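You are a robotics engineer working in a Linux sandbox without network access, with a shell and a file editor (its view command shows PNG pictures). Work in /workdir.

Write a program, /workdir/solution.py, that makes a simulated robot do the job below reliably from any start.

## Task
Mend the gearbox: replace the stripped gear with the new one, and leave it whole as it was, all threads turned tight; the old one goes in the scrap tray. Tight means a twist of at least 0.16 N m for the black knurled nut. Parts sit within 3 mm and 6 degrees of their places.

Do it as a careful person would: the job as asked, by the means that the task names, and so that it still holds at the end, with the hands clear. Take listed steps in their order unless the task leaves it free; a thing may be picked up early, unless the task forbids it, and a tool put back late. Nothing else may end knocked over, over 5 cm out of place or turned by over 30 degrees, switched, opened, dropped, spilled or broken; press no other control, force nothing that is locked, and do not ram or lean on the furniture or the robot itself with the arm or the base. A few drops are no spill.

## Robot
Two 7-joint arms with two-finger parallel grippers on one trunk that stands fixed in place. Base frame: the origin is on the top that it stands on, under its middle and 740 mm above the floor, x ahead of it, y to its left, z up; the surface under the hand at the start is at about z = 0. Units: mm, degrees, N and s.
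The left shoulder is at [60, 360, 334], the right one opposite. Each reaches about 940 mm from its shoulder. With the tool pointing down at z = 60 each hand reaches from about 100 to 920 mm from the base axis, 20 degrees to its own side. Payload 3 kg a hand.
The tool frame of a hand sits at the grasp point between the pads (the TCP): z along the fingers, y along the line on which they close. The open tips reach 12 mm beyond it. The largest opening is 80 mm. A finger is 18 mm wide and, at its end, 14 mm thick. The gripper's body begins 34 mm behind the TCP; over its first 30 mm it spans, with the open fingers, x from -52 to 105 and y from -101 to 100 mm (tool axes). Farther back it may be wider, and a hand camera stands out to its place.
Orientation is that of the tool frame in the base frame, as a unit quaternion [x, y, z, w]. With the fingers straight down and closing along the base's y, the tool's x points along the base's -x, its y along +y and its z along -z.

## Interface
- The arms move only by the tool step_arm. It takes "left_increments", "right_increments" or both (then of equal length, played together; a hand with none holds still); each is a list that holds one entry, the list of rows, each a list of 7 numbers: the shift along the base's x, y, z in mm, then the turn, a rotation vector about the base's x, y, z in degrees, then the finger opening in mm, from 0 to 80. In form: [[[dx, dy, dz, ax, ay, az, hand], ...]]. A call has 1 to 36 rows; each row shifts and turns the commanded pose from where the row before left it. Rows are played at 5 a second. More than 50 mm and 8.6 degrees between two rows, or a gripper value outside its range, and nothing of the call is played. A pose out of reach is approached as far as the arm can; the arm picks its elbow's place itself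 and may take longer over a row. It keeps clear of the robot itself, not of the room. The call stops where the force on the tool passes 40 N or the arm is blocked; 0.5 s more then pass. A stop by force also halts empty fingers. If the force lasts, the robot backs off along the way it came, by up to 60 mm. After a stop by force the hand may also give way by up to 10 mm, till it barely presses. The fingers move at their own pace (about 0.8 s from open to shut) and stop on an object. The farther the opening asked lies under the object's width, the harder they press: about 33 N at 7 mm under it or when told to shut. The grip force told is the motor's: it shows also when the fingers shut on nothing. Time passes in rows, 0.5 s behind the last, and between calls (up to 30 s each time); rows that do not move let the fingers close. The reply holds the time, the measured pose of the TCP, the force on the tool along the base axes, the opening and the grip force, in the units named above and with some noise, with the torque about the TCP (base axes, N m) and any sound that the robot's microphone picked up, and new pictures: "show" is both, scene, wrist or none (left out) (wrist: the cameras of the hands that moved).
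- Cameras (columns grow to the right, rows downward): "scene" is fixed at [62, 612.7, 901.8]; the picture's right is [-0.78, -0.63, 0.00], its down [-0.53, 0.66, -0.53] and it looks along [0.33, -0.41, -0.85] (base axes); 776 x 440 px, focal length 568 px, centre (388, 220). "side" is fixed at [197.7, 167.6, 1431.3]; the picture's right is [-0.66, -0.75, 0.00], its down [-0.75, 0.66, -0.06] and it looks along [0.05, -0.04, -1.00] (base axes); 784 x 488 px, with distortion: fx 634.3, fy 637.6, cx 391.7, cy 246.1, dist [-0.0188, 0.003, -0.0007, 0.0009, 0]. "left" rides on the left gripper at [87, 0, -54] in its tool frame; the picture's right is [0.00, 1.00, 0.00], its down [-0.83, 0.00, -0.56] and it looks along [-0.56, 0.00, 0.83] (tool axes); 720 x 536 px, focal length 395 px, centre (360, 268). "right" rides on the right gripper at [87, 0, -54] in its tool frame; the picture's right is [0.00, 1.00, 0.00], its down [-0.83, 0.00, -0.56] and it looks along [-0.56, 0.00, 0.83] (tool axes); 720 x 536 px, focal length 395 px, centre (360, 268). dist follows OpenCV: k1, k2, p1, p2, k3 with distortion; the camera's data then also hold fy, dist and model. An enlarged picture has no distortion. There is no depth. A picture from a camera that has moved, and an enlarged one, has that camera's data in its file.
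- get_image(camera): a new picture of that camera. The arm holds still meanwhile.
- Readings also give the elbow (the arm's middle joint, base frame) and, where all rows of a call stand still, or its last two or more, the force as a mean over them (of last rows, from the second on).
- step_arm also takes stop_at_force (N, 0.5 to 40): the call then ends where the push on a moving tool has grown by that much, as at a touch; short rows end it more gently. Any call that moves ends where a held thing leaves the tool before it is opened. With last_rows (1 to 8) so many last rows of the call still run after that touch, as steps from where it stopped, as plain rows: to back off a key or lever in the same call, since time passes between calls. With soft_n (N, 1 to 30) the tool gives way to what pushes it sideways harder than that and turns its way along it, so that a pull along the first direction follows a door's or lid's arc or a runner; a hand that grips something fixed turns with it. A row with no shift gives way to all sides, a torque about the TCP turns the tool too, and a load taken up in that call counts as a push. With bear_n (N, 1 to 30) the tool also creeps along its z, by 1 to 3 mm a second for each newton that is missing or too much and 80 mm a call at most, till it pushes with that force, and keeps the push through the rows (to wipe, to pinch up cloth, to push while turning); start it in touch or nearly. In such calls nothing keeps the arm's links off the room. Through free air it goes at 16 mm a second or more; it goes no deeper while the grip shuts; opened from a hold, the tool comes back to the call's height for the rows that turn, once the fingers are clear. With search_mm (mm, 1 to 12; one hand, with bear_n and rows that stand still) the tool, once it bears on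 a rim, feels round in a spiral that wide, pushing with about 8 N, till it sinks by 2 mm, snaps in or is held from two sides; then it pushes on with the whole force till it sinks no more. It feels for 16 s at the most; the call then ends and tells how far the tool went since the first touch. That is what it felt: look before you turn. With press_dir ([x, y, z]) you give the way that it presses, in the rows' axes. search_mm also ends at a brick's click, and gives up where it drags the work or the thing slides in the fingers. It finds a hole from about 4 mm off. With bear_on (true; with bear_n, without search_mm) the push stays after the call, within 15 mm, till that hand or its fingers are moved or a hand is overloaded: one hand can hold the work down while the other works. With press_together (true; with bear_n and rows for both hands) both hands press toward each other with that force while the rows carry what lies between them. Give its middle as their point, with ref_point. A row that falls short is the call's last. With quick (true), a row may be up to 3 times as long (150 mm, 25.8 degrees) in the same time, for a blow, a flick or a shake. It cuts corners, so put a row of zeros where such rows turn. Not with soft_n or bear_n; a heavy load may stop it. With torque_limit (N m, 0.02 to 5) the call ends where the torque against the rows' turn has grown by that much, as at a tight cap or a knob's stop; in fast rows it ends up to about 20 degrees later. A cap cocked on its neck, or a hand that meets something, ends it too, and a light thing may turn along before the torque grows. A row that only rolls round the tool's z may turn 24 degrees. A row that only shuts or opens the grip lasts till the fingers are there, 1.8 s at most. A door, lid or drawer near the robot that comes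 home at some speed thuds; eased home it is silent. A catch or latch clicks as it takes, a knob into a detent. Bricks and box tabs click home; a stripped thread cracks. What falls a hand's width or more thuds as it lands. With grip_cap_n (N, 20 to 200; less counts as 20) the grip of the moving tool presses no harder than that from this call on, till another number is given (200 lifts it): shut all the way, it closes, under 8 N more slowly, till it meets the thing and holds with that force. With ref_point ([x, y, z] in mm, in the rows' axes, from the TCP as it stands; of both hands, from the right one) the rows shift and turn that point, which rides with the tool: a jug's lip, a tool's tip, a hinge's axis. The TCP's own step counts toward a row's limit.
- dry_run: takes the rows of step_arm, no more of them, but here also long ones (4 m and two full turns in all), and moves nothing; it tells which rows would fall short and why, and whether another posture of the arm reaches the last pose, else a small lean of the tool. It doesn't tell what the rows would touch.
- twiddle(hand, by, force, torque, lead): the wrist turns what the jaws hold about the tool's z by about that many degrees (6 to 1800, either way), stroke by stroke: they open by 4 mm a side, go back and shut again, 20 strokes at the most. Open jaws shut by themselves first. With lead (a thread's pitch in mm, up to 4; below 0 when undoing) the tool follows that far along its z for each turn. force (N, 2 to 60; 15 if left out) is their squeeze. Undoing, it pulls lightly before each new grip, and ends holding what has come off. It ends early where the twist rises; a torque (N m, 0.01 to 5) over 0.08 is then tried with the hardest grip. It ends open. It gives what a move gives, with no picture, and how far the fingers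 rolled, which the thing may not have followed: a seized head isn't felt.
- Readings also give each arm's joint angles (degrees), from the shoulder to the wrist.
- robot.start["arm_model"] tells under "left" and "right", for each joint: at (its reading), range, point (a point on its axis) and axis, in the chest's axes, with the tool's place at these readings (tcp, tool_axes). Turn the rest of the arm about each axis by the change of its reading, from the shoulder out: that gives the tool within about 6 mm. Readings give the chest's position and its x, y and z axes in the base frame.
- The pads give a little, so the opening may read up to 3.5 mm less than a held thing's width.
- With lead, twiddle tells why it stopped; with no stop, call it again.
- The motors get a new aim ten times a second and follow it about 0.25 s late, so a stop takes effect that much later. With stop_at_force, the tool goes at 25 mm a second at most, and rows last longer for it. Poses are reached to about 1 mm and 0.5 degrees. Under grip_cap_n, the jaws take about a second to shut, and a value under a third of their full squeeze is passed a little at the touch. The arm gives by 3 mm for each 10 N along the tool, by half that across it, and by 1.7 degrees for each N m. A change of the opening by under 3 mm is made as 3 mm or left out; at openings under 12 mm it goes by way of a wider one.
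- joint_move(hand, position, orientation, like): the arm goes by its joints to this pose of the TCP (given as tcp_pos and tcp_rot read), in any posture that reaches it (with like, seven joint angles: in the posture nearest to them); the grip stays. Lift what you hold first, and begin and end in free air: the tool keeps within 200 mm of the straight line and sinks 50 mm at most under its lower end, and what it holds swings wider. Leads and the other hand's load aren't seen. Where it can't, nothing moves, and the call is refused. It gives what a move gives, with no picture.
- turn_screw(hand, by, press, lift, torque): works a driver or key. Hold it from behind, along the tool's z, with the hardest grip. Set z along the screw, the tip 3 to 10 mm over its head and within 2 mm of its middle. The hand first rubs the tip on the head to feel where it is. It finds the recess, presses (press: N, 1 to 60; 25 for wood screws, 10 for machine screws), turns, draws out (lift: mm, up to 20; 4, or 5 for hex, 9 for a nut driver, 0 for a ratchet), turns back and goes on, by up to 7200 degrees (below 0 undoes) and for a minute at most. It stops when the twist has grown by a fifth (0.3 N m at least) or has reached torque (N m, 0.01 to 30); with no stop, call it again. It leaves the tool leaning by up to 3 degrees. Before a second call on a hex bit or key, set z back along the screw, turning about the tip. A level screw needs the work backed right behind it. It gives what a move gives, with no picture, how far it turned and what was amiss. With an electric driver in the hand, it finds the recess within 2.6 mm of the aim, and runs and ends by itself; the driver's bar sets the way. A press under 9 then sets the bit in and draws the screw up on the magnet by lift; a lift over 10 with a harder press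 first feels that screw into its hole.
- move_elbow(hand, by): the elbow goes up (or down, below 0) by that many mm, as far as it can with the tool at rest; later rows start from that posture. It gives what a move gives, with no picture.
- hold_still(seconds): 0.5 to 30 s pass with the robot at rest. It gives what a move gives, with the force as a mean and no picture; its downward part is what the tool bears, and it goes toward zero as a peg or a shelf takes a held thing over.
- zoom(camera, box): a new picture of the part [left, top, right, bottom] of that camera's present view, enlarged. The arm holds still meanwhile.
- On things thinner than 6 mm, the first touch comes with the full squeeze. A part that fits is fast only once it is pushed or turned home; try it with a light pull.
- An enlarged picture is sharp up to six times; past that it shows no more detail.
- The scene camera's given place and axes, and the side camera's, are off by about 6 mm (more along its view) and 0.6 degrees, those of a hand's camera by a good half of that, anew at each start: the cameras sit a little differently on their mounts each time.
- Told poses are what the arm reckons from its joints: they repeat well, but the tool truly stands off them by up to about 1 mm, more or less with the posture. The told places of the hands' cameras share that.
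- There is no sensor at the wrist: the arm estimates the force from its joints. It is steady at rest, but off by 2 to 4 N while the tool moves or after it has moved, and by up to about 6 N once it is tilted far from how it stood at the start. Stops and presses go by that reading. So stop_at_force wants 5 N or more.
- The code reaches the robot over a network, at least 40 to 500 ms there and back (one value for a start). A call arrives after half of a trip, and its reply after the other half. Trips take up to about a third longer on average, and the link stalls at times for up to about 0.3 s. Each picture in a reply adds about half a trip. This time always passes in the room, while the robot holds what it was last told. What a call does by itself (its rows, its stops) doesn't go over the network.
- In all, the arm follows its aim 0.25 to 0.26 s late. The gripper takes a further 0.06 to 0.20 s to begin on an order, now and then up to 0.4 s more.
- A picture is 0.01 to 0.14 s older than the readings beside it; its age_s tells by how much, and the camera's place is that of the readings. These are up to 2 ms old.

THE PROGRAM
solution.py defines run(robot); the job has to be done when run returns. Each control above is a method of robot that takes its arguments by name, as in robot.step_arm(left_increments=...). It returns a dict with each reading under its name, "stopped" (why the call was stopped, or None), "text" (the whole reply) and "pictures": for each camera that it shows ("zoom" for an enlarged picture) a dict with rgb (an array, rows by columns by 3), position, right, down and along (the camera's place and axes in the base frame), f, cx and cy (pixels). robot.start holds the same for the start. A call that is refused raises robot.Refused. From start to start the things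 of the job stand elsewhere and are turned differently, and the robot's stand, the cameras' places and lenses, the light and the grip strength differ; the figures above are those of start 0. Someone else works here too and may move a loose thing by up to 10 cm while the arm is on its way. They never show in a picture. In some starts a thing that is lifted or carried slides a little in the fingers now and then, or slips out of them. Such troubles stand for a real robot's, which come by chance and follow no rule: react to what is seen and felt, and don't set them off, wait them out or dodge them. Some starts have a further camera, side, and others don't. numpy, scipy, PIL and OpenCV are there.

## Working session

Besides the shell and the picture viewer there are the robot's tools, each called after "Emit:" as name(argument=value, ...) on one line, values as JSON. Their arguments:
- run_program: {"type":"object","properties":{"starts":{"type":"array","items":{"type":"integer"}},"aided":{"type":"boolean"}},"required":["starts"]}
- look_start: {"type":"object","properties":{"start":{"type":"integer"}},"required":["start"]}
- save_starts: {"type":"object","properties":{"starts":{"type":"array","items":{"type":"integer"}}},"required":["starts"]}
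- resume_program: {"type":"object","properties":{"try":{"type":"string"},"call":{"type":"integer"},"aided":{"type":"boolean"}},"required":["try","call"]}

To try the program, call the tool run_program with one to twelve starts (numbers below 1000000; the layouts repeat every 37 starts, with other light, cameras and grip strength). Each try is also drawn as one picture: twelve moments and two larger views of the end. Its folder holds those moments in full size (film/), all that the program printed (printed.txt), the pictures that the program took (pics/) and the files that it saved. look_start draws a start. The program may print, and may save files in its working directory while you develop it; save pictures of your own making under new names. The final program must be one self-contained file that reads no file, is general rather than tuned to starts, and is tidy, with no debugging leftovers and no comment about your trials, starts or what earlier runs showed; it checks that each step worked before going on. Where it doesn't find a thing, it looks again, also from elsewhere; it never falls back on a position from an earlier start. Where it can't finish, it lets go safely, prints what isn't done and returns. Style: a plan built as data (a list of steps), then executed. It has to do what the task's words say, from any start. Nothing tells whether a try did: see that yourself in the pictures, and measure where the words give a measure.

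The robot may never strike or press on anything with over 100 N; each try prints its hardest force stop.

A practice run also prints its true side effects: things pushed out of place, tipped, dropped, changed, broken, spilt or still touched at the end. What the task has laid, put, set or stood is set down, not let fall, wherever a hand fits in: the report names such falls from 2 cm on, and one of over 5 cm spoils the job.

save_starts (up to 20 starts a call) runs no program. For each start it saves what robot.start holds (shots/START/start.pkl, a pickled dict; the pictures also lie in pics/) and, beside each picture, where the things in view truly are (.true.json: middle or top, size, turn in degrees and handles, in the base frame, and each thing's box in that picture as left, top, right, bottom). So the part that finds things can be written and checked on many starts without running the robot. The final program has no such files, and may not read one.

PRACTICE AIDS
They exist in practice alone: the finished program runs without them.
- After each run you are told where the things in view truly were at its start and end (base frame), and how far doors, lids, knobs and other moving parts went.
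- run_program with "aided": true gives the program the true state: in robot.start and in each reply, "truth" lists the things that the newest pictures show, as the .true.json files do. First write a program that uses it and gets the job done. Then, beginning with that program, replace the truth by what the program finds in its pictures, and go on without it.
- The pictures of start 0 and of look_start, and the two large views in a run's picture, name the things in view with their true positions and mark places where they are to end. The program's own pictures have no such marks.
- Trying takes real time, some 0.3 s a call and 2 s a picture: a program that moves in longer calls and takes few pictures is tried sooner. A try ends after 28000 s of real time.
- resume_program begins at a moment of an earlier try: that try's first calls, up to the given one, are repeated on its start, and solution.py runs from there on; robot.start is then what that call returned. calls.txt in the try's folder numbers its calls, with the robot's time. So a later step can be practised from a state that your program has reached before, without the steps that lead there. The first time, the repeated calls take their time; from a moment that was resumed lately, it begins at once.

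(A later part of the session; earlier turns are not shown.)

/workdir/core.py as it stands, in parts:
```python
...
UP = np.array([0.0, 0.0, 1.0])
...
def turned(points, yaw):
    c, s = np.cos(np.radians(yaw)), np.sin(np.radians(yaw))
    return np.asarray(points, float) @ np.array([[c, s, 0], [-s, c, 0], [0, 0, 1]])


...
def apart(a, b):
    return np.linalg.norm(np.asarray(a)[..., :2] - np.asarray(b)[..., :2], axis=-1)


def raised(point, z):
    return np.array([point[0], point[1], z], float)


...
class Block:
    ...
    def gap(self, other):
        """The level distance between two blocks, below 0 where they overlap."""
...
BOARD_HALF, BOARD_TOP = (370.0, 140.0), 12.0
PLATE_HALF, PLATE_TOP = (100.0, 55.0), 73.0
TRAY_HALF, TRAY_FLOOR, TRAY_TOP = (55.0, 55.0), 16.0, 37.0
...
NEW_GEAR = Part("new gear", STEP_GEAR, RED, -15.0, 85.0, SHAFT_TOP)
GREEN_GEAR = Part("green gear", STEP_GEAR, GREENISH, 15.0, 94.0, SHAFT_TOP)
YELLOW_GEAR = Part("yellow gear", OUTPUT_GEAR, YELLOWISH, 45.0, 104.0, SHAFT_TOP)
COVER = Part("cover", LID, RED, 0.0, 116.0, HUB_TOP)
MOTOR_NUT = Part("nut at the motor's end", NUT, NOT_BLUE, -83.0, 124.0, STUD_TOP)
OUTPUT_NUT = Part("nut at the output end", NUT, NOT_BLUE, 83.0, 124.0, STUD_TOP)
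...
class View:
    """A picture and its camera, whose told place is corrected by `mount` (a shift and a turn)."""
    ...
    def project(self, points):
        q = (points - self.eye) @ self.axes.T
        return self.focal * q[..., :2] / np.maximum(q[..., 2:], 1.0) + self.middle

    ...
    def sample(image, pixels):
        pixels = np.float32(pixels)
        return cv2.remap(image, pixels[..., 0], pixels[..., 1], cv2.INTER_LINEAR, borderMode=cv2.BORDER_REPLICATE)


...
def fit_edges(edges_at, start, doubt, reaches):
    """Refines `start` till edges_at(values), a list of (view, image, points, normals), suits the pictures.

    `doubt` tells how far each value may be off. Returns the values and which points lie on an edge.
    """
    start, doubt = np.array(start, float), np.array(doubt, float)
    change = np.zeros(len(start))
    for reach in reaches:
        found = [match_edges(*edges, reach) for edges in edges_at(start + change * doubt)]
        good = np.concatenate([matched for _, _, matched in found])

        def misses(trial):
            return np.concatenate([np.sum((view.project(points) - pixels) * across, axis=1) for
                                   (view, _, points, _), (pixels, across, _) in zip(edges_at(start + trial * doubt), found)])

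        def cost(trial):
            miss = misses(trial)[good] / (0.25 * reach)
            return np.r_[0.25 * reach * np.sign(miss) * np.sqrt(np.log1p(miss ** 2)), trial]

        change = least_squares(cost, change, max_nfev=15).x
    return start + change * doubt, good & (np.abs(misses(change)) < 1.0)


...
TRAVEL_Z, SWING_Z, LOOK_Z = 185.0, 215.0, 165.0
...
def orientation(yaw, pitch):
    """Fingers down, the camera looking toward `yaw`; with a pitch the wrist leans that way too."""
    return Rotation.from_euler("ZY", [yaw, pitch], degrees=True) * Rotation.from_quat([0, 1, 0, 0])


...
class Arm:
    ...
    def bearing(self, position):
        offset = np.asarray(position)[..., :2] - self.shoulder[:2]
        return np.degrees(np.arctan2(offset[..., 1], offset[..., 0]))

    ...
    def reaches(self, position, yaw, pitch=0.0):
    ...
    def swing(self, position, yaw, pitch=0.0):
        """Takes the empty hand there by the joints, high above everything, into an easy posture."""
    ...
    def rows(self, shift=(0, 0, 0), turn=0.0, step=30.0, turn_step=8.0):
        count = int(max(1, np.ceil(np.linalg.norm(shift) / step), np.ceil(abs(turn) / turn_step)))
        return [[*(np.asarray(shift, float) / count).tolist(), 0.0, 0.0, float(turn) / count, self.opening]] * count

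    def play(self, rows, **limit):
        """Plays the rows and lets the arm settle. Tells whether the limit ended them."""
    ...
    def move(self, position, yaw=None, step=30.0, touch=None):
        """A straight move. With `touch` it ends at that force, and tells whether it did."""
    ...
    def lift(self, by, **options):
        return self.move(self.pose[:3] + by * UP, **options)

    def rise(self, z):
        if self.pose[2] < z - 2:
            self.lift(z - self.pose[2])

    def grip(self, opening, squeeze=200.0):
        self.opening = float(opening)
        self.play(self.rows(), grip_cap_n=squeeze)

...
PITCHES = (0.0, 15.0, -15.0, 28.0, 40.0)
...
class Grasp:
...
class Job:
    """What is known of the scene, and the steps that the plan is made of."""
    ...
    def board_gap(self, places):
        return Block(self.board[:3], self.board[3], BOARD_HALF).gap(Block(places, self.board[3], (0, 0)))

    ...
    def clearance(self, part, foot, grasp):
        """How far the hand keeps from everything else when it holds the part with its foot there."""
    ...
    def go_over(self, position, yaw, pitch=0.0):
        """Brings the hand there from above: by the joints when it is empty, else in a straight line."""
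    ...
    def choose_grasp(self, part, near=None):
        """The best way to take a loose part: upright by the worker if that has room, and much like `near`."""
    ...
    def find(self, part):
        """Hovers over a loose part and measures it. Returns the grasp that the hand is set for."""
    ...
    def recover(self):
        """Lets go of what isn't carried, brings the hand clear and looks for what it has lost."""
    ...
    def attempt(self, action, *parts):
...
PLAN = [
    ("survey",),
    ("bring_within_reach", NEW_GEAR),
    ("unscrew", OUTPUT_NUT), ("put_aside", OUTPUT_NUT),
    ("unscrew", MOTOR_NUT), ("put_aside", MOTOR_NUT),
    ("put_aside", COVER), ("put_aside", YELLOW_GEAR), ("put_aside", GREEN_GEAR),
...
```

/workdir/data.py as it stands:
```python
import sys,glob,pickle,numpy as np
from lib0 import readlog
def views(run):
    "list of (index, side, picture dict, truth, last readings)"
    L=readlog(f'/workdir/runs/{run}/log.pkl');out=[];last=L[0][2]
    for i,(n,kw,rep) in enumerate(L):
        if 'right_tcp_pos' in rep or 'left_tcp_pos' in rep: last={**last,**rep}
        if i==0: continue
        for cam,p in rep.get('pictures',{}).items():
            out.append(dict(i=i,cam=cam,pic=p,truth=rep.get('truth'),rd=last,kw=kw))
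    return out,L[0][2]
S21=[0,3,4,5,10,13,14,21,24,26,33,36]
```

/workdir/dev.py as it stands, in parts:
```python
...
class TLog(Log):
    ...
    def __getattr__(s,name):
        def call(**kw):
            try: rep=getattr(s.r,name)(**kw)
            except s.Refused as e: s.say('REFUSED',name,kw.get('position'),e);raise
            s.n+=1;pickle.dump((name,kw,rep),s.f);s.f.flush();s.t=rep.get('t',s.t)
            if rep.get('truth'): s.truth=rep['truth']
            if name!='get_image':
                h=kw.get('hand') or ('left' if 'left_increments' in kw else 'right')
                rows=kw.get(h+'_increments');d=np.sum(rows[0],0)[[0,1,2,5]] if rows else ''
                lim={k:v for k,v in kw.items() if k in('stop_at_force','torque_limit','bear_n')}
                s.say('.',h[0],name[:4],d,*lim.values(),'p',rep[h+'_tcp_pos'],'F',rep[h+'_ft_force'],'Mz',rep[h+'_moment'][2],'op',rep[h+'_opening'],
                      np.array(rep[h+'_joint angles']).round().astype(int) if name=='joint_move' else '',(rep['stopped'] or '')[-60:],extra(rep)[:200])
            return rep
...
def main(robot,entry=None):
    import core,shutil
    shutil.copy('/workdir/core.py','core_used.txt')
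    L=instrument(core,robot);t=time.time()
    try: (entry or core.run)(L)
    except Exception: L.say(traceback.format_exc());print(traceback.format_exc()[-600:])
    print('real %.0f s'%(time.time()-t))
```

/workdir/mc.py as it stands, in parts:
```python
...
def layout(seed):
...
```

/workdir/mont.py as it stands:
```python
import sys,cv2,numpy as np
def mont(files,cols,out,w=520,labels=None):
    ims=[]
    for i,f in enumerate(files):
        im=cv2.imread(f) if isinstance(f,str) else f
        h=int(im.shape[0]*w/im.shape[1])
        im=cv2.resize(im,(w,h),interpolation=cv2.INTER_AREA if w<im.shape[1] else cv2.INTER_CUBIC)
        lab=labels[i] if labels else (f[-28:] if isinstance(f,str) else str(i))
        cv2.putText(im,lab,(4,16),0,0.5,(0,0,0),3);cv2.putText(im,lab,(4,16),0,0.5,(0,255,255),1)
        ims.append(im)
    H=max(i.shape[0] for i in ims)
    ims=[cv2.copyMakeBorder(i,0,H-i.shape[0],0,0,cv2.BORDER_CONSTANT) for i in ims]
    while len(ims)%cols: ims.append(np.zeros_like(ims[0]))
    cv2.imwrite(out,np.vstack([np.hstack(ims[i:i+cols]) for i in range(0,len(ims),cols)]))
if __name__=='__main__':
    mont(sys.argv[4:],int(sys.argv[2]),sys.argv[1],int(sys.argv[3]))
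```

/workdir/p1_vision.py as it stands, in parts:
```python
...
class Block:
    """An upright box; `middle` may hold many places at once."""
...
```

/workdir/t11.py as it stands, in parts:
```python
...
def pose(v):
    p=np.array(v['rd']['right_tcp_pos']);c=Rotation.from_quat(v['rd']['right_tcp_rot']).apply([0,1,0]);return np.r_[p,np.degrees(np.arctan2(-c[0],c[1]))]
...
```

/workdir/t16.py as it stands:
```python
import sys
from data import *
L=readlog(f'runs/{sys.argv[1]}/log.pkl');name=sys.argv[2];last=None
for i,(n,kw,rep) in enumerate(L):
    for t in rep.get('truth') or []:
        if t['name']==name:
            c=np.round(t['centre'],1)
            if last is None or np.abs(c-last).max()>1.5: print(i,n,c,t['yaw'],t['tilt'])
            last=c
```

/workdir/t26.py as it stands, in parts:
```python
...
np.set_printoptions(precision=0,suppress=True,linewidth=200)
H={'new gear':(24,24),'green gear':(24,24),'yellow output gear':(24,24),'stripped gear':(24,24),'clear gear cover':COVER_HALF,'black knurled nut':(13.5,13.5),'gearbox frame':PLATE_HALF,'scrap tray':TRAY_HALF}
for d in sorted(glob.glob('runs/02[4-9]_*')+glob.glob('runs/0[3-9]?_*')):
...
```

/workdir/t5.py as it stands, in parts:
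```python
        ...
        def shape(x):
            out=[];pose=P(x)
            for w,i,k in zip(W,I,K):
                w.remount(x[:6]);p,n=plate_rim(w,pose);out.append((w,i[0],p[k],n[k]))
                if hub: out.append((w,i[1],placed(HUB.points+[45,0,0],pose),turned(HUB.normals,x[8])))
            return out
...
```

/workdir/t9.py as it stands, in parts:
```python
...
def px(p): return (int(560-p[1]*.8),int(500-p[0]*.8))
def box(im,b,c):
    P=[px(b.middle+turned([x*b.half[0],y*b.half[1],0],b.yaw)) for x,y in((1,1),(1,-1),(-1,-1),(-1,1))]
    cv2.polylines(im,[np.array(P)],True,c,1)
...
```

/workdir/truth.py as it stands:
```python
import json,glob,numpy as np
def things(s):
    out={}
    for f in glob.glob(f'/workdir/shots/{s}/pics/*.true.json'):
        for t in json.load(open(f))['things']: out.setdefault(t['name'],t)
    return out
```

```bash
cd /workdir && awk '$1>=276 && $1<=326' runs/027_start60/trace.txt | cut -c1-150 | sed 's/Mz.*op/op/' | cut -c1-125; python3 t16.py 027_start60 "yellow output gear" | tail -22 | head -8
```

```text
 276  610.0   . r step [-4.8 29.4  0.  -0.4] p [349.5, 71.2, 184.5] F [0.8, 0.2, 2.3] op 46.6   
 277  612.7   . r step [  0.1   0.1 -42.4   0. ] 11.0 p [349.5, 70.9, 142.9] F [-1.0, 1.2, 0.8] op 46.6   
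 278  613.8   . r step [ 0.1  0.4 -3.8 -0.3] p [349.3, 70.9, 139.6] F [0.8, 0.2, 2.3] op 46.6   
 279  616.2   . r step [  0.    0.  -36.3   0. ] 9.0 p [349.6, 71.1, 132.7] F [-1.1, 0.8, 3.2] op 46.6  ose now lies on the r
 280  617.6   . r step [0.  0.  4.5 0. ] p [349.7, 71.2, 137.1] F [0.1, 1.6, 2.8] op 46.6   
 281  618.7   . r step [ 0.1 -1.   0.  -0.3] p [349.8, 70.7, 136.8] F [0.6, 1.1, 3.3] op 46.6   
 282  624.1   . r step [  0.    0.  -33.5   0. ] 9.0 p [349.8, 70.8, 107.3] F [-0.9, 2.0, 2.3] op 46.6  ose now lies on the r
 283  625.3   . r step [0.  0.  0.6 0. ] p [349.5, 70.6, 108.1] F [-0.7, 2.5, 2.4] op 46.6   
 283  625.3   release 
 284  626.6    . r step [0. 0. 0. 0.] p [349.5, 70.6, 108.1] F [-0.7, 2.6, 2.6] op 54.8   
 285  628.1   . r step [ 0.   0.  76.9  0. ] p [349.7, 70.7, 184.8] F [1.3, 2.6, 0.8] op 54.8   
 285  628.1  fit yellow gear
 285  628.1   take_upright yellow gear right
 285  628.1    take yellow gear
 285  628.1     find yellow gear
 285  628.1      choose_grasp yellow gear
 285  628.1      choose_grasp  -> <right y255 p0>
 286  629.6      . r step [ 0.   0.  30.2  0. ] p [350.0, 70.9, 215.1] F [-0.2, 1.2, 1.4] op 54.8   
 287  633.7      . r join  p [285.3, 265.3, 215.0] F [0.4, 1.2, 0.5] op 54.8 [  47   30   27   98  -16   56 -175]  
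 288  635.1      . r step [ -0.1   0.6 -50.   -0.2] p [285.1, 266.8, 164.3] F [0.9, 1.0, 0.8] op 54.8   
 289  635.1      glimpse yellow gear [285.2 265.9  12. ] 14 -> (0.93, [285.2 267.9  12.    0. ])
 289  635.1      sight yellow gear [285.2 267.9  12.    0. ] -> (0.69, [285.6 266.8  12.    2.5])
 289  635.1      choose_grasp yellow gear <right y255 p0>
 289  635.1      choose_grasp  -> <right y255 p0>
 289  635.1     find  -> <right y255 p0>
 289  635.1     close_on yellow gear [285.6 266.8  12.    2.5] <right y255 p0>
 290  636.8      . r step [ 1.2 -0.5  0.  -0.2] p [286.5, 265.9, 164.5] F [-0.2, 1.9, 0.5] op 33.7   
 291  641.9      . r step [  -0.9    0.9 -102.5    0. ] 11.0 p [286.3, 265.9, 62.1] F [-1.7, 1.0, 0.8] op 33.7   
 292  645.2      . r step [ -0.7   0.9 -23.1   0.4] 8.0 p [285.6, 266.8, 38.9] F [-1.4, 2.4, 2.0] op 33.7   
 293  646.8      . r step [0. 0. 0. 0.] p [285.1, 267.7, 39.2] F [-0.8, 2.7, 2.2] op 15.2   
 294  646.8      sight yellow gear [284.2 267.8  11.5   2.5] True -> (0.46, [284.2 266.3  11.5   2.6])
 295  649.1     . r step [  0.    0.  146.3   0. ] p [285.0, 266.9, 185.8] F [-1.1, 2.2, 0.8] op 15.2   
 295  649.1   look_at_gearbox 
 296  654.2    . r step [  68.6 -225.4   -0.8 -157. ] p [353.2, 41.2, 186.1] F [-1.2, 1.1, -0.2] op 15.2   
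 297  654.2    sight_gearbox [347.7  86.1   0.  277.5] 8 3 -> [347.5  86.2   0.  277.6]
 297  654.2   look_at_gearbox  -> ..
 297  654.2   sight yellow gear [ 353.6   42.4  158.5 -154.7] True -> (0.29, [ 353.    43.7  158.5 -154.6])
 298  655.7   . r step [-0.2 -0.8  0.   0.3] p [352.9, 40.3, 185.7] F [0.1, -0.1, 2.4] op 15.2   
 299  657.9   . r step [  0.6   0.6 -29.7   0. ] 11.0 p [353.3, 40.4, 156.3] F [0.4, 2.9, 3.5] op 15.2   
 300  659.0   . r step [ 0.2  0.5 -3.3 -0.2] p [354.0, 41.5, 153.2] F [-0.2, 2.2, 1.4] op 15.2   
 301  661.2   . r step [  0.   0. -26.   0.] 9.0 p [354.2, 41.7, 147.7] F [0.6, 2.3, 1.1] op 15.2  ose now lies on the row's 
 302  662.3   . r step [0.  0.  2.5 0. ] p [353.4, 41.2, 150.3] F [0.2, 0.7, -0.7] op 15.2   
 303  663.5   . r step [0.  0.  0.  4.2] p [353.5, 41.3, 150.2] F [-0.1, 4.1, 1.3] op 15.2   
 304  665.4   . r step [  0.   0. -23.   0.] 9.0 p [353.7, 41.8, 147.5] F [0.2, 1.5, 3.4] op 15.2  ose now lies on the row's 
 305  666.5   . r step [0.  0.  2.5 0. ] p [353.6, 41.2, 149.7] F [0.2, 2.4, 0.9] op 15.2   
 306  667.6   . r step [ 0.   0.   0.  -7.8] p [353.7, 41.2, 149.6] F [-0.9, 1.5, 0.1] op 15.2   
 307  669.4   . r step [  0.    0.  -22.4   0. ] 9.0 p [354.1, 42.0, 147.8] F [-0.1, 0.2, 3.3] op 15.2  ose now lies on the r
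 308  670.5   . r step [0.  0.  2.5 0. ] p [353.7, 41.7, 149.8] F [-0.7, 1.4, 0.8] op 15.2   
 309  671.8   . r step [ 0.   0.   0.  11.6] p [353.4, 41.9, 149.6] F [1.2, 2.1, 0.5] op 15.2   
 310  673.5   . r step [  0.    0.  -22.4   0. ] 9.0 p [354.0, 40.8, 147.0] F [-1.0, 0.5, 2.2] op 15.2  ose now lies on the r
 311  674.7   . r step [0.  0.  2.5 0. ] p [353.6, 41.0, 149.3] F [-0.3, 2.2, 1.0] op 15.2   
 312  675.8   . r step [ 0.   0.   0.  -5.7] p [353.6, 41.1, 149.1] F [0.7, 2.7, 0.9] op 15.2   
 313  677.8   . r step [  0.    0.  -21.9   0. ] 9.0 p [353.8, 40.7, 146.6] F [-1.1, 2.4, 0.1] op 15.2  ose now lies on the r
 314  678.9   . r step [0.  0.  2.5 0. ] p [353.6, 40.9, 149.0] F [-0.8, 2.6, -0.2] op 15.2   
 315  680.1   . r step [ 0.   0.   0.  -4.2] p [353.7, 40.9, 148.7] F [-0.6, 2.0, 0.7] op 15.2   
 316  682.0   . r step [  0.    0.  -21.5   0. ] 9.0 p [353.8, 41.0, 146.5] F [-0.9, 1.0, 2.3] op 15.2  ose now lies on the r
 316  682.0   TROUBLE in fit : the yellow gear doesn't go on
 316  682.0  recover 
 317  683.3   . r step [ 0.   0.  38.5  0. ] p [354.0, 41.0, 184.7] F [-1.5, 1.6, -0.4] op 15.2   
 317  683.3  fit yellow gear
 317  683.3   take_upright yellow gear right
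 317  683.3    take yellow gear
 317  683.3   look_at_gearbox 
 318  684.6    . r step [-0.6  0.6  0.3  2. ] p [353.5, 42.0, 185.3] F [-0.6, 0.5, 0.9] op 15.2   
 319  684.6    sight_gearbox [347.5  86.2   0.  277.6] 8 3 -> [347.5  86.2   0.  277.6]
 319  684.6   look_at_gearbox  -> ..
 319  684.6   sight yellow gear [ 353.6   43.4  157.8 -154.7] True -> (0.29, [ 352.9   44.8  157.8 -149. ])
 320  686.2   . r step [-0.1 -1.8  0.   0.2] p [353.2, 40.2, 185.1] F [-1.1, -0.7, -0.5] op 15.2   
 321  688.4   . r step [  0.3   0.7 -29.1   0. ] 11.0 p [354.4, 40.5, 156.2] F [-0.3, 0.8, 1.5] op 15.2   
 322  689.5   . r step [-0.9  0.4 -3.2 -0.3] p [352.8, 41.1, 152.9] F [-1.6, 1.4, 0.6] op 15.2   
 323  694.0   . r step [  0.    0.  -25.7   0. ] 9.0 p [353.4, 40.4, 130.5] F [-0.5, 1.3, 2.5] op 15.2  ose now lies on the r
 324  695.3   . r step [0.  0.  0.6 0. ] p [353.5, 40.4, 130.5] F [-0.4, 1.9, 2.3] op 15.2   
 324  695.3   release 
 325  696.7    . r step [0. 0. 0. 0.] p [353.5, 40.4, 130.4] F [-0.3, 2.2, 1.7] op 23.3   
 326  698.0   . r step [ 0.   0.  54.6  0. ] p [353.5, 40.5, 185.6] F [-0.2, 1.9, -0.8] op 23.3   
 326  698.0  fit cover
 326  698.0   take_upright cover right
 326  698.0    take cover
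 326  698.0     find cover
 326  698.0      choose_grasp cover
 326  698.0      choose_grasp  -> <right y135 p0>
204 step_arm [285. 267.  36.] 75.0 0
205 step_arm [285. 267.  27.] 75.0 0
295 step_arm [285. 266. 174.] 74.0 0
296 step_arm [354.  43. 174.] -83.0 0
299 step_arm [354.  42. 144.] -82.0 0
300 step_arm [354.  43. 141.] -83.0 0
301 step_arm [354.  43. 136.] -83.0 0
302 step_arm [354.  43. 138.] -83.0 0
```

```bash
cat /tmp/bash_jobs.1000/5a91f86a33ff/stdout /tmp/bash_jobs.1000/5a91f86a33ff/stderr
```

```text
2
Counter({None: 180, 'no grasp of the new gear': 18, 'there is no room for the new gear': 1, 'there is no room for the yellow gear': 1}) [7, 18, 34, 36, 37, 39, 40, 53, 60, 70, 78, 79, 87, 112, 115, 173, 180, 185, 187, 188] 638 s
on table Counter() tight<8 Counter({'green gear': 3, 'again': 2})
cover {'ok': 301, 'tight': 39, 'lean': 236, 'none': 140}
green gear {'lean': 391, 'ok': 166, 'none': 86, 'tight': 71}
new gear {'lean': 614, 'ok': 360, 'none': 56, 'tight': 47}
nut at the motor's end {'lean': 177, 'ok': 366, 'tight': 57, 'none': 120}
nut at the output end {'ok': 332, 'none': 162, 'tight': 56, 'lean': 170}
yellow gear {'ok': 263, 'lean': 372, 'tight': 38, 'none': 42}
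```

```bash
cd /workdir && cat > t29.py <<'E'
import pickle,cv2,collections
from mc import *
from t9 import px,box
out=pickle.load(open('v/mc.pkl','rb'))
im=np.full((560,1120,3),255,np.uint8);C=collections.Counter();im2=im.copy()
for s,bad,o,M in out:
    J,g=layout(s)
    if bad and 'no grasp' in bad: M=[('first','none',J.loose[NEW_GEAR])]
    for n,k,p in M:
        if k!='none': continue
        part={q.name:q for q in (COVER,NEW_GEAR,GREEN_GEAR,YELLOW_GEAR,MOTOR_NUT,OUTPUT_NUT)}.get(n,NEW_GEAR)
        reach=any(a.reaches(p[:3],y,t) for a in(J.left,J.right) for t in PITCHES for y in p[3]+np.arange(0,360,part.shape.hold_period))
        B=Block(p[:3],p[3] if part is COVER else J.gearbox[3],part.shape.half)
        gg=B.gap(Block(J.gearbox[:3],J.gearbox[3],PLATE_HALF));gt=B.gap(Block(J.tray[:3],J.tray[3],TRAY_HALF))
        J.loose={part:p};alone=J.choose_grasp(part) is not None
        gb=J.gearbox;J.gearbox=gb+[2000,0,0,0];nobox=J.choose_grasp(part) is not None;J.gearbox=gb
        why='reach' if not reach else 'parts' if alone else 'gearbox' if nobox else 'rest'
        C[n[:5],why]+=1
        col={'reach':(0,0,255),'parts':(0,160,0),'gearbox':(255,0,0),'rest':(0,0,0)}[why]
        cv2.circle(im if part is not COVER else im2,px(p),3,col,-1)
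        if why=='gearbox': C['gap',n[:3],int(gg//10*10)]+=1
for i in im,im2:
    for a in J.left,J.right: cv2.circle(i,px(a.shoulder),50,(99,99,99),2)
    box(i,Block(np.r_[330,50,0.],-90,BOARD_HALF),(200,100,0))
print(sorted(C.items(),key=str));mont([im[40:480],im2[40:480]],1,'v/m.png',1000)
E
python3 t29.py
```

```text
[(('cover', 'gearbox'), 96), (('cover', 'parts'), 5), (('cover', 'reach'), 5), (('cover', 'rest'), 34), (('first', 'gearbox'), 17), (('first', 'reach'), 1), (('gap', 'cov', 0), 25), (('gap', 'cov', 10), 32), (('gap', 'cov', 20), 16), (('gap', 'cov', 30), 10), (('gap', 'cov', 40), 8), (('gap', 'cov', 50), 4), (('gap', 'cov', 60), 1), (('gap', 'fir', 0), 2), (('gap', 'fir', 10), 5), (('gap', 'fir', 20), 1), (('gap', 'fir', 30), 4), (('gap', 'fir', 40), 4), (('gap', 'fir', 50), 1), (('gap', 'gre', 0), 16), (('gap', 'gre', 10), 22), (('gap', 'gre', 20), 9), (('gap', 'gre', 30), 4), (('gap', 'gre', 40), 2), (('gap', 'gre', 50), 3), (('gap', 'gre', 60), 3), (('gap', 'gre', 70), 1), (('gap', 'gre', 80), 1), (('gap', 'new', 0), 7), (('gap', 'new', 10), 6), (('gap', 'new', 20), 2), (('gap', 'new', 30), 2), (('gap', 'new', 40), 3), (('gap', 'new', 50), 1), (('gap', 'new', 60), 1), (('gap', 'nut', 0), 61), (('gap', 'nut', 10), 112), (('gap', 'nut', 20), 51), (('gap', 'nut', 30), 13), (('gap', 'nut', 40), 5), (('gap', 'nut', 50), 3), (('gap', 'nut', 60), 7), (('gap', 'nut', 70), 6), (('gap', 'nut', 90), 1), (('gap', 'yel', 0), 10), (('gap', 'yel', 10), 14), (('gap', 'yel', 20), 4), (('gap', 'yel', 30), 4), (('gap', 'yel', 40), 2), (('gap', 'yel', 50), 1), (('green', 'gearbox'), 61), (('green', 'parts'), 1), (('green', 'reach'), 1), (('green', 'rest'), 23), (('new g', 'gearbox'), 22), (('new g', 'parts'), 1), (('new g', 'reach'), 9), (('new g', 'rest'), 24), (('nut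 a', 'gearbox'), 259), (('nut a', 'parts'), 2), (('nut a', 'rest'), 21), (('yello', 'gearbox'), 35), (('yello', 'reach'), 1), (('yello', 'rest'), 6)]
```

View /workdir/v/m.png

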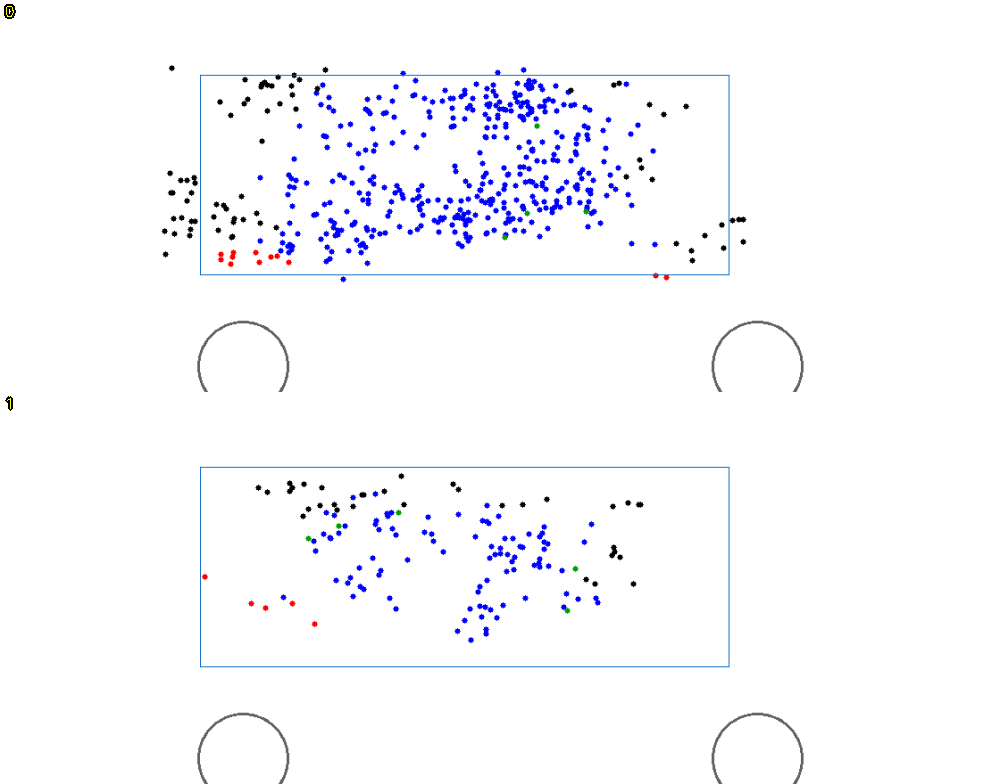

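```bash
cd /workdir && cat > exp2.py <<'E'
import numpy as np
from core import *
import dev
NAMES={NEW_GEAR:'new gear',COVER:'clear gear cover',OUTPUT_NUT:'black knurled nut',MOTOR_NUT:'black knurled nut',YELLOW_GEAR:'yellow output gear'}
def entry(L):
    J=Job(L)
    def where(part):
        L.get_image(camera='side' if 'side' in L.start['pictures'] else 'scene');T=list(L.truth);L.get_image(camera=J.arm.side);T+=L.truth
        c=[t for t in T if t['name']==NAMES[part]]
        t=min(c,key=lambda t:apart(t['centre'],J.loose[part]));return np.r_[t['centre'],t['yaw'],t['tilt']]
    def drag(part,pitch,press):
        G=J.find(part);arm=G.arm;pose=J.loose[part];a=where(part)
        yaw=G.yaw if not pitch else arm.bearing(pose)
        best=None
        for ang in range(0,360,30):
            sh=turned([40,0,0],ang);c=min(J.clearance(part,pose[:3]+sh,Grasp(arm,yaw,pitch)),40)+(0 if arm.reaches(pose[:3]+sh,yaw,pitch) else -99)-max(0,60+J.board_gap(pose[:3]+sh))
            if best is None or c>best[0]: best=c,sh
        sh=best[1]
        tip=orientation(yaw,pitch).apply([-9*np.sign(pitch),0,12.0])
        goal=pose[:3]+part.shape.height*UP-tip
        J.go_over(raised(goal,LOOK_Z),yaw,pitch);arm.grip(0)
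        arm.move(goal+8*UP,step=5,touch=11);arm.move(goal-6*UP,step=1,touch=7);z=arm.pose[2]-goal[2]
        arm.lift(-press);arm.play(arm.rows(sh,step=4.0));F=L.hold_still(seconds=0.5)[arm.side+'_ft_force'];arm.rise(TRAVEL_Z)
        J.loose[part]=pose+np.r_[sh,0];b=where(part)
        print(part.name,pitch,press,'z',round(z,1),'asked',sh[:2],'got',b-a,'F',F,flush=True)
        J.loose[part]=np.r_[b[:2],12,J.loose[part][3]+b[3]-a[3]]
    def tests(part):
        for pitch,press in (0,2.0),(0,0.7),(15,2.0),(28,2.0):
            try: drag(part,pitch,press)
            except Trouble as e: print(part.name,pitch,e);J.recover()
    J.attempt('survey');tests(NEW_GEAR)
    for s in PLAN[2:4]: J.attempt(*s)
    tests(OUTPUT_NUT)
    for s in PLAN[4:7]: J.attempt(*s)
    tests(COVER);J.attempt(*PLAN[7]);tests(YELLOW_GEAR)
def run(robot): dev.main(robot,entry)
E
cat > solution.py <<'E'
import sys;sys.path.insert(0,'/workdir')
from exp2 import run
E
```

```text
(no output)
```

Emit:
run_program(starts=[3,32], aided=true)

```text
start 3: the program ran to its end; ended at 782 s after 447 calls; force stops 5, the hardest at 46 N; side effects: none; picture: runs/028_start3/film.png
truly, at the start (base frame, mm): gearbox frame middle [393.0, 172.0, 72.0], turned -88.0 degrees; blue gear middle [391.0, 217.0, 85.0], turned -88.0 degrees; new gear middle [236.0, -24.0, 21.0], turned -86.0 degrees; green gear middle [393.0, 157.0, 103.0], turned -88.0 degrees; yellow output gear middle [394.0, 127.0, 119.0], turned -88.0 degrees; clear gear cover middle [393.0, 172.0, 120.0], turned -88.0 degrees; black knurled nut middle [390.0, 255.0, 132.0], turned -88.0 degrees; black knurled nut middle [395.0, 89.0, 132.0], turned -88.0 degrees; stripped gear middle [392.0, 187.0, 94.0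], turned -88.0 degrees; scrap top [375.0, -291.0, 16.0], turned -93.0 degrees; gearbox repair leaflet middle [609.0, 30.0, 133.0], turned -90.0 degrees; teal t-shirt middle [323.0, 527.0, 45.0], its own corners (two of the hem, then the upper outer ends) [[333.0, 521.0, 55.0], [339.0, 612.0, 1.0], [344.0, 543.0, 1.0], [203.0, 565.0, 1.0]], the middle of its top edge [288.0, 543.0, 4.0], 13% lying open; gearbox repair kit board middle [325.0, 7.0, 6.0], turned -93.0 degrees
truly, at the end (base frame, mm): gearbox frame middle [392.0, 172.0, 72.0], turned -88.0 degrees; blue gear middle [391.0, 217.0, 85.0], turned -88.0 degrees; new gear middle [244.0, -113.0, 21.0], turned -81.0 degrees; green gear middle [393.0, 157.0, 103.0], turned -88.0 degrees; yellow output gear middle [256.0, 149.0, 27.0], turned 177.0 degrees; clear gear cover middle [365.0, -65.0, 16.0], turned -92.0 degrees; black knurled nut middle [233.0, 74.0, 20.0], turned -78.0 degrees; black knurled nut middle [242.0, -18.0, 20.0], turned -81.0 degrees; stripped gear middle [392.0, 187.0, 94.0], turned -88.0 degrees; gearbox repair kit board middle [325.0, 7.0, 6.0], turned -93.0 degrees; gearbox repair leaflet middle [609.0, 30.0, 133.0], turned -90.0 degrees; teal t-shirt middle [323.0, 527.0, 45.0], its own corners (two of the hem, then the upper outer ends) [[333.0, 521.0, 55.0], [339.0, 612.0, 1.0], [344.0, 543.0, 1.0], [203.0, 565.0, 1.0]], the middle of its top edge [288.0, 543.0, 4.0], 13% lying open
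new gear 0 2.0 z -5.8 asked [40.  0.] got [ -2. -88.   0.   5.   0.] F [-0.1, -2.6, 0.2]
new gear 0 stopped in row 3 (left hand): the force on the tool passed its limit at 40 N (the readings are from after the stop); the commanded pose is now the measured one
new gear 15 2.0 z 0.4 asked [40.  0.] got [ 5. -1.  0.  0.  0.] F [2.5, -2.6, 1.7]
new gear 28 2.0 z 0.1 asked [40.  0.] got [5. 0. 0. 0. 0.] F [-1.5, -2.2, 0.3]
nut at the output end 0 stopped in row 4 (right hand): the force on the tool passed its limit at 46 N (the readings are from after the stop); the commanded pose is now the measured one
nut at the output end 0 stopped in row 4 (right hand): the force on the tool passed its limit at 40 N (the readings are from after the stop); the commanded pose is now the measured one
nut at the output end 15 2.0 z 0.2 asked [20.  34.6] got [0. 0. 0. 0. 0.] F [-0.9, 0.0, 0.7]
nut at the output end 28 2.0 z 0.2 asked [ 34.6 -20. ] got [ 9. -4.  0. -1.  0.] F [-2.1, 0.1, 0.7]
cover 0 stopped in row 3 (right hand): the force on the tool passed its limit at 40 N (the readings are from after the stop); the commanded pose is now the measured one
cover 0 stopped in row 3 (right hand): the force on the tool passed its limit at 40 N (the readings are from after the stop); the commanded pose is now the measured one
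cover 15 2.0 z 0.2 asked [-40.   0.] got [-12.   0.   0.   1.   0.] F [3.5, -0.8, 7.8]
cover 28 2.0 z 0.1 asked [-34.6 -20. ] got [-9. -5.  0.  0.  0.] F [3.5, 2.7, 6.2]
yellow gear 0 2.0 z 0.2 asked [-20.   34.6] got [-2.  5.  0.  0.  0.] F [-1.4, -1.3, 0.0]
yellow gear 0 0.7 z 0.1 asked [-20.   34.6] got [-1.  2.  0.  0.  0.] F [-1.4, 1.2, -1.5]
yellow gear 15 2.0 z 0.4 asked [-20.  -34.6] got [-1. -2.  0.  0.  0.] F [-1.6, -1.1, 0.4]
yellow gear 28 2.0 z 0.2 asked [-20.  -34.6] got [-1. -1.  0.  0.  0.] F [-0.7, -0.3, 1.0]
real 1808 s

start 32: the program ran to its end; ended at 739 s after 422 calls; force stops 5, the hardest at 40 N; side effects: none; picture: runs/028_start32/film.png
truly, at the start (base frame, mm): gearbox frame middle [362.0, 139.0, 72.0], turned -100.0 degrees; blue gear middle [370.0, 184.0, 85.0], turned -100.0 degrees; new gear middle [230.0, 182.0, 21.0], turned -65.0 degrees; green gear middle [360.0, 125.0, 103.0], turned -100.0 degrees; yellow output gear middle [354.0, 95.0, 119.0], turned -100.0 degrees; clear gear cover middle [362.0, 139.0, 120.0], turned -100.0 degrees; black knurled nut middle [377.0, 221.0, 132.0], turned -100.0 degrees; black knurled nut middle [348.0, 58.0, 132.0], turned -100.0 degrees; stripped gear middle [365.0, 154.0, 94.0], turned -100.0 degrees; scrap top [378.0, -184.0, 16.0], turned -91.0 degrees; gearbox repair leaflet middle [605.0, 168.0, 133.0], turned -91.0 degrees; teal t-shirt middle [323.0, 627.0, 45.0], its own corners (two of the hem, then the upper outer ends) [[333.0, 621.0, 55.0], [339.0, 712.0, 1.0], [344.0, 643.0, 1.0], [203.0, 665.0, 1.0]], the middle of its top edge [288.0, 643.0, 4.0], 13% lying open; scrap tray middle [378.0, -184.0, 25.0], turned -91.0 degrees
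truly, at the end (base frame, mm): gearbox frame middle [362.0, 139.0, 72.0], turned -100.0 degrees; blue gear middle [370.0, 183.0, 85.0], turned -100.0 degrees; new gear middle [229.0, 174.0, 21.0], turned -66.0 degrees; green gear middle [360.0, 124.0, 103.0], turned -100.0 degrees; yellow output gear middle [393.0, -66.0, 27.0], turned 149.0 degrees; clear gear cover middle [232.0, -33.0, 16.0], turned -90.0 degrees; black knurled nut middle [360.0, 320.0, 20.0], turned -60.0 degrees; black knurled nut middle [337.0, -68.0, 22.0], turned -97.0 degrees; stripped gear middle [365.0, 153.0, 94.0], turned -100.0 degrees; scrap top [378.0, -184.0, 16.0], turned -91.0 degrees; scrap tray middle [378.0, -184.0, 25.0], turned -91.0 degrees; gearbox repair kit board middle [320.0, 113.0, 6.0], turned -91.0 degrees; yellow cloth middle [310.0, -348.0, 20.0], its own corners [[200.0, -310.0, 1.0], [305.0, -362.0, 1.0], [354.0, -429.0, 1.0], [317.0, -285.0, 1.0]], 20% lying open; gearbox repair leaflet middle [605.0, 168.0, 133.0], turned -91.0 degrees; teal t-shirt middle [323.0, 627.0, 45.0], its own corners (two of the hem, then the upper outer ends) [[333.0, 621.0, 55.0], [339.0, 712.0, 1.0], [344.0, 643.0, 1.0], [203.0, 665.0, 1.0]], the middle of its top edge [288.0, 643.0, 4.0], 13% lying open
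new gear 0 2.0 z 0.5 asked [ -0. -40.] got [ 1. -5.  0.  0.  0.] F [-1.1, -0.5, 0.4]
new gear 0 0.7 z 0.5 asked [-20.  -34.6] got [-2. -2.  0. -1.  0.] F [0.3, 0.3, 0.4]
new gear 15 2.0 z 0.1 asked [ -0. -40.] got [ 0. -1.  0.  0.  0.] F [-1.2, 1.1, 2.6]
new gear 28 the right arm can't get there
nut at the output end 0 stopped in row 9 (right hand): the force on the tool passed its limit at 40 N (the readings are from after the stop); the commanded pose is now the measured one
nut at the output end 0 stopped in row 4 (right hand): the force on the tool passed its limit at 40 N (the readings are from after the stop); the commanded pose is now the measured one
nut at the output end 15 stopped in row 7 (right hand): the force on the tool passed its limit at 40 N (the readings are from after the stop); the commanded pose is now the measured one
nut at the output end 28 2.0 z -0.0 asked [-40.   0.] got [-7. -1.  2.  3. 36.] F [-0.5, -1.1, -0.2]
cover 0 2.0 z 0.5 asked [ -0. -40.] got [ 0. -8.  0.  0.  0.] F [-2.2, 4.1, 5.7]
cover 0 0.7 z 0.2 asked [ -0. -40.] got [ 0. -5.  0.  1.  0.] F [-1.2, 3.8, 4.7]
cover 15 2.0 z 0.3 asked [ -0. -40.] got [-1. -4.  0.  0.  0.] F [-0.4, 4.3, 7.3]
cover 28 2.0 z 0.2 asked [ -0. -40.] got [ 1. -4.  0.  0.  0.] F [-1.3, 3.8, 7.4]
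yellow gear 0 2.0 z 0.4 asked [-34.6 -20. ] got [-12.  -6.   0.   0.   0.] F [4.9, 1.3, 12.2]
yellow gear 0 stopped in row 3 (right hand): the force on the tool passed its limit at 40 N (the readings are from after the stop); the commanded pose is now the measured one
yellow gear 15 2.0 z 0.4 asked [-20.  -34.6] got [-1. -2.  0.  0.  0.] F [-0.5, 0.9, 1.3]
yellow gear 28 2.0 z 0.3 asked [-20.  -34.6] got [-1. -1.  0.  0.  0.] F [-0.6, 0.5, 0.4]
real 1776 s
```

```bash
cd /workdir && cat > exp2.py <<'E'
import numpy as np
from core import *
import dev
def entry(L):
    J=Job(L)
    J.right.swing((420,-60,330),0.0)
    R=Rotation.from_euler('ZY',[90,56],degrees=True)*Rotation.from_quat([0,1,0,0])
    r=L.joint_move(hand='left',position=[420,250,440],orientation=R.as_quat().tolist());print(r['left_tcp_pos'],r['left_joint angles'])
    J.right.grip(62)
    for yaw in (0,90,180,45):
        J.right.swing((420,-60,330),yaw);p=L.get_image(camera='left')['pictures']['left'];print(p['position'],p['along'])
def run(robot): dev.main(robot,entry)
E
```

```text
(no output)
```

Emit:
run_program(starts=[4], aided=true)

```text
start 4: the program ran to its end; ended at 18 s after 11 calls; force stops 0; side effects: none; picture: runs/029_start4/film.png
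truly, at the start (base frame, mm): gearbox frame middle [332.0, 46.0, 72.0], turned -85.0 degrees; blue gear middle [329.0, 90.0, 85.0], turned -85.0 degrees; new gear middle [222.0, 41.0, 21.0], turned 137.0 degrees; green gear middle [334.0, 31.0, 103.0], turned -85.0 degrees; yellow output gear middle [336.0, 1.0, 119.0], turned -85.0 degrees; clear gear cover middle [332.0, 46.0, 120.0], turned -85.0 degrees; black knurled nut middle [325.0, 128.0, 132.0], turned -85.0 degrees; black knurled nut middle [339.0, -37.0, 132.0], turned -85.0 degrees; stripped gear middle [331.0, 61.0, 94.0], turned -85.0 degrees; scrap top [409.0, -284.0, 16.0], turned -90.0 degrees; gearbox repair leaflet middle [610.0, 8.0, 133.0], turned -90.0 degrees; scrap tray middle [409.0, -284.0, 25.0], turned -90.0 degrees; gearbox repair kit board middle [346.0, 12.0, 6.0], turned -90.0 degrees
truly, at the end (base frame, mm): gearbox frame middle [332.0, 46.0, 72.0], turned -85.0 degrees; blue gear middle [329.0, 90.0, 85.0], turned -85.0 degrees; new gear middle [222.0, 41.0, 21.0], turned 137.0 degrees; green gear middle [334.0, 31.0, 103.0], turned -85.0 degrees; yellow output gear middle [336.0, 1.0, 119.0], turned -85.0 degrees; clear gear cover middle [332.0, 46.0, 120.0], turned -85.0 degrees; black knurled nut middle [325.0, 128.0, 132.0], turned -85.0 degrees; black knurled nut middle [339.0, -37.0, 132.0], turned -85.0 degrees; stripped gear middle [331.0, 61.0, 94.0], turned -85.0 degrees; scrap top [409.0, -284.0, 16.0], turned -90.0 degrees; gearbox repair leaflet middle [610.0, 8.0, 133.0], turned -90.0 degrees; gearbox repair kit board middle [346.0, 12.0, 6.0], turned -90.0 degrees; scrap tray middle [409.0, -284.0, 25.0], turned -90.0 degrees
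[420.2, 250.2, 440.8] [-5.4, -33.8, -2.6, 144.7, 54.2, 83.8, 69.1]
[420.1 245.8 541.9] [-0.  -0.4 -0.9]
[420.  245.8 541.9] [-0.  -0.4 -0.9]
[420.  245.8 541.9] [-0.  -0.4 -0.9]
[420.  245.9 541.9] [-0.  -0.4 -0.9]
real 21 s
```

```bash
cd /workdir && sed -i "s/\[90,56\]/[-90,-56]/; s/\[420,250,440\]/[420,200,425]/" exp2.py
```

```text
(no output)
```

Emit:
run_program(starts=[4], aided=true)

```text
start 4: the program ran to its end; ended at 18 s after 11 calls; force stops 0; side effects: none; picture: runs/030_start4/film.png
truly, at the start (base frame, mm): gearbox frame middle [332.0, 46.0, 72.0], turned -85.0 degrees; blue gear middle [329.0, 90.0, 85.0], turned -85.0 degrees; new gear middle [222.0, 41.0, 21.0], turned 137.0 degrees; green gear middle [334.0, 31.0, 103.0], turned -85.0 degrees; yellow output gear middle [336.0, 1.0, 119.0], turned -85.0 degrees; clear gear cover middle [332.0, 46.0, 120.0], turned -85.0 degrees; black knurled nut middle [325.0, 128.0, 132.0], turned -85.0 degrees; black knurled nut middle [339.0, -37.0, 132.0], turned -85.0 degrees; stripped gear middle [331.0, 61.0, 94.0], turned -85.0 degrees; scrap top [409.0, -284.0, 16.0], turned -90.0 degrees; gearbox repair leaflet middle [610.0, 8.0, 133.0], turned -90.0 degrees; scrap tray middle [409.0, -284.0, 25.0], turned -90.0 degrees; gearbox repair kit board middle [346.0, 12.0, 6.0], turned -90.0 degrees
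truly, at the end (base frame, mm): gearbox frame middle [332.0, 46.0, 72.0], turned -85.0 degrees; blue gear middle [329.0, 90.0, 85.0], turned -85.0 degrees; new gear middle [222.0, 41.0, 21.0], turned 137.0 degrees; green gear middle [334.0, 31.0, 103.0], turned -85.0 degrees; yellow output gear middle [336.0, 1.0, 119.0], turned -85.0 degrees; clear gear cover middle [332.0, 46.0, 120.0], turned -85.0 degrees; black knurled nut middle [325.0, 128.0, 132.0], turned -85.0 degrees; black knurled nut middle [339.0, -37.0, 132.0], turned -85.0 degrees; stripped gear middle [331.0, 61.0, 94.0], turned -85.0 degrees; scrap top [409.0, -284.0, 16.0], turned -90.0 degrees; gearbox repair leaflet middle [610.0, 8.0, 133.0], turned -90.0 degrees; gearbox repair kit board middle [346.0, 12.0, 6.0], turned -90.0 degrees; scrap tray middle [409.0, -284.0, 25.0], turned -90.0 degrees
[419.5, 199.2, 424.9] [73.0, -69.9, -57.8, 152.8, -6.9, 47.3, -60.0]
[418.6 292.9 383.2] [ 0. -1. -0.]
[418.7 292.9 383.2] [ 0. -1. -0.]
[418.7 292.9 383.2] [ 0. -1. -0.]
[418.7 292.9 383.2] [ 0. -1. -0.]
real 24 s
```

```bash
cd /workdir && cat > t30.py <<'E'
from data import *
from core import *
from mont import mont
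V,_=views('030_start4');ims=[]
for v,yaw,depth in zip(V[:3],(0,90,180),(0,0,0)):
    W=View(v['pic'],np.zeros(6));tcp=np.array(v['rd']['right_tcp_pos'])
    xs=np.arange(-140,140,.3);zs=np.arange(150,-20,-.3)
    G=np.stack([np.tile(xs,(len(zs),1)),np.zeros((len(zs),len(xs))),np.tile(zs[:,None],(1,len(xs)))],-1)+tcp
    im=W.sample(W.rgb,W.project(G)).astype(np.uint8)[...,::-1].copy()
    for x in range(-140,141,20):
        c=int((x+140)/.3);cv2.line(im,(c,0),(c,600),(0,0,255) if x==0 else (255,200,0),1);cv2.putText(im,str(x),(c+2,560),0,.4,(0,0,255),1)
    for z in range(0,150,20):
        r=int((150-z)/.3);cv2.line(im,(0,r),(940,r),(255,200,0),1);cv2.putText(im,str(z),(2,r-2),0,.4,(0,0,255),1)
    ims.append(im)
mont(ims[:2],1,'v/m.png',934)
E
python3 t30.py
```

```text
(no output)
```

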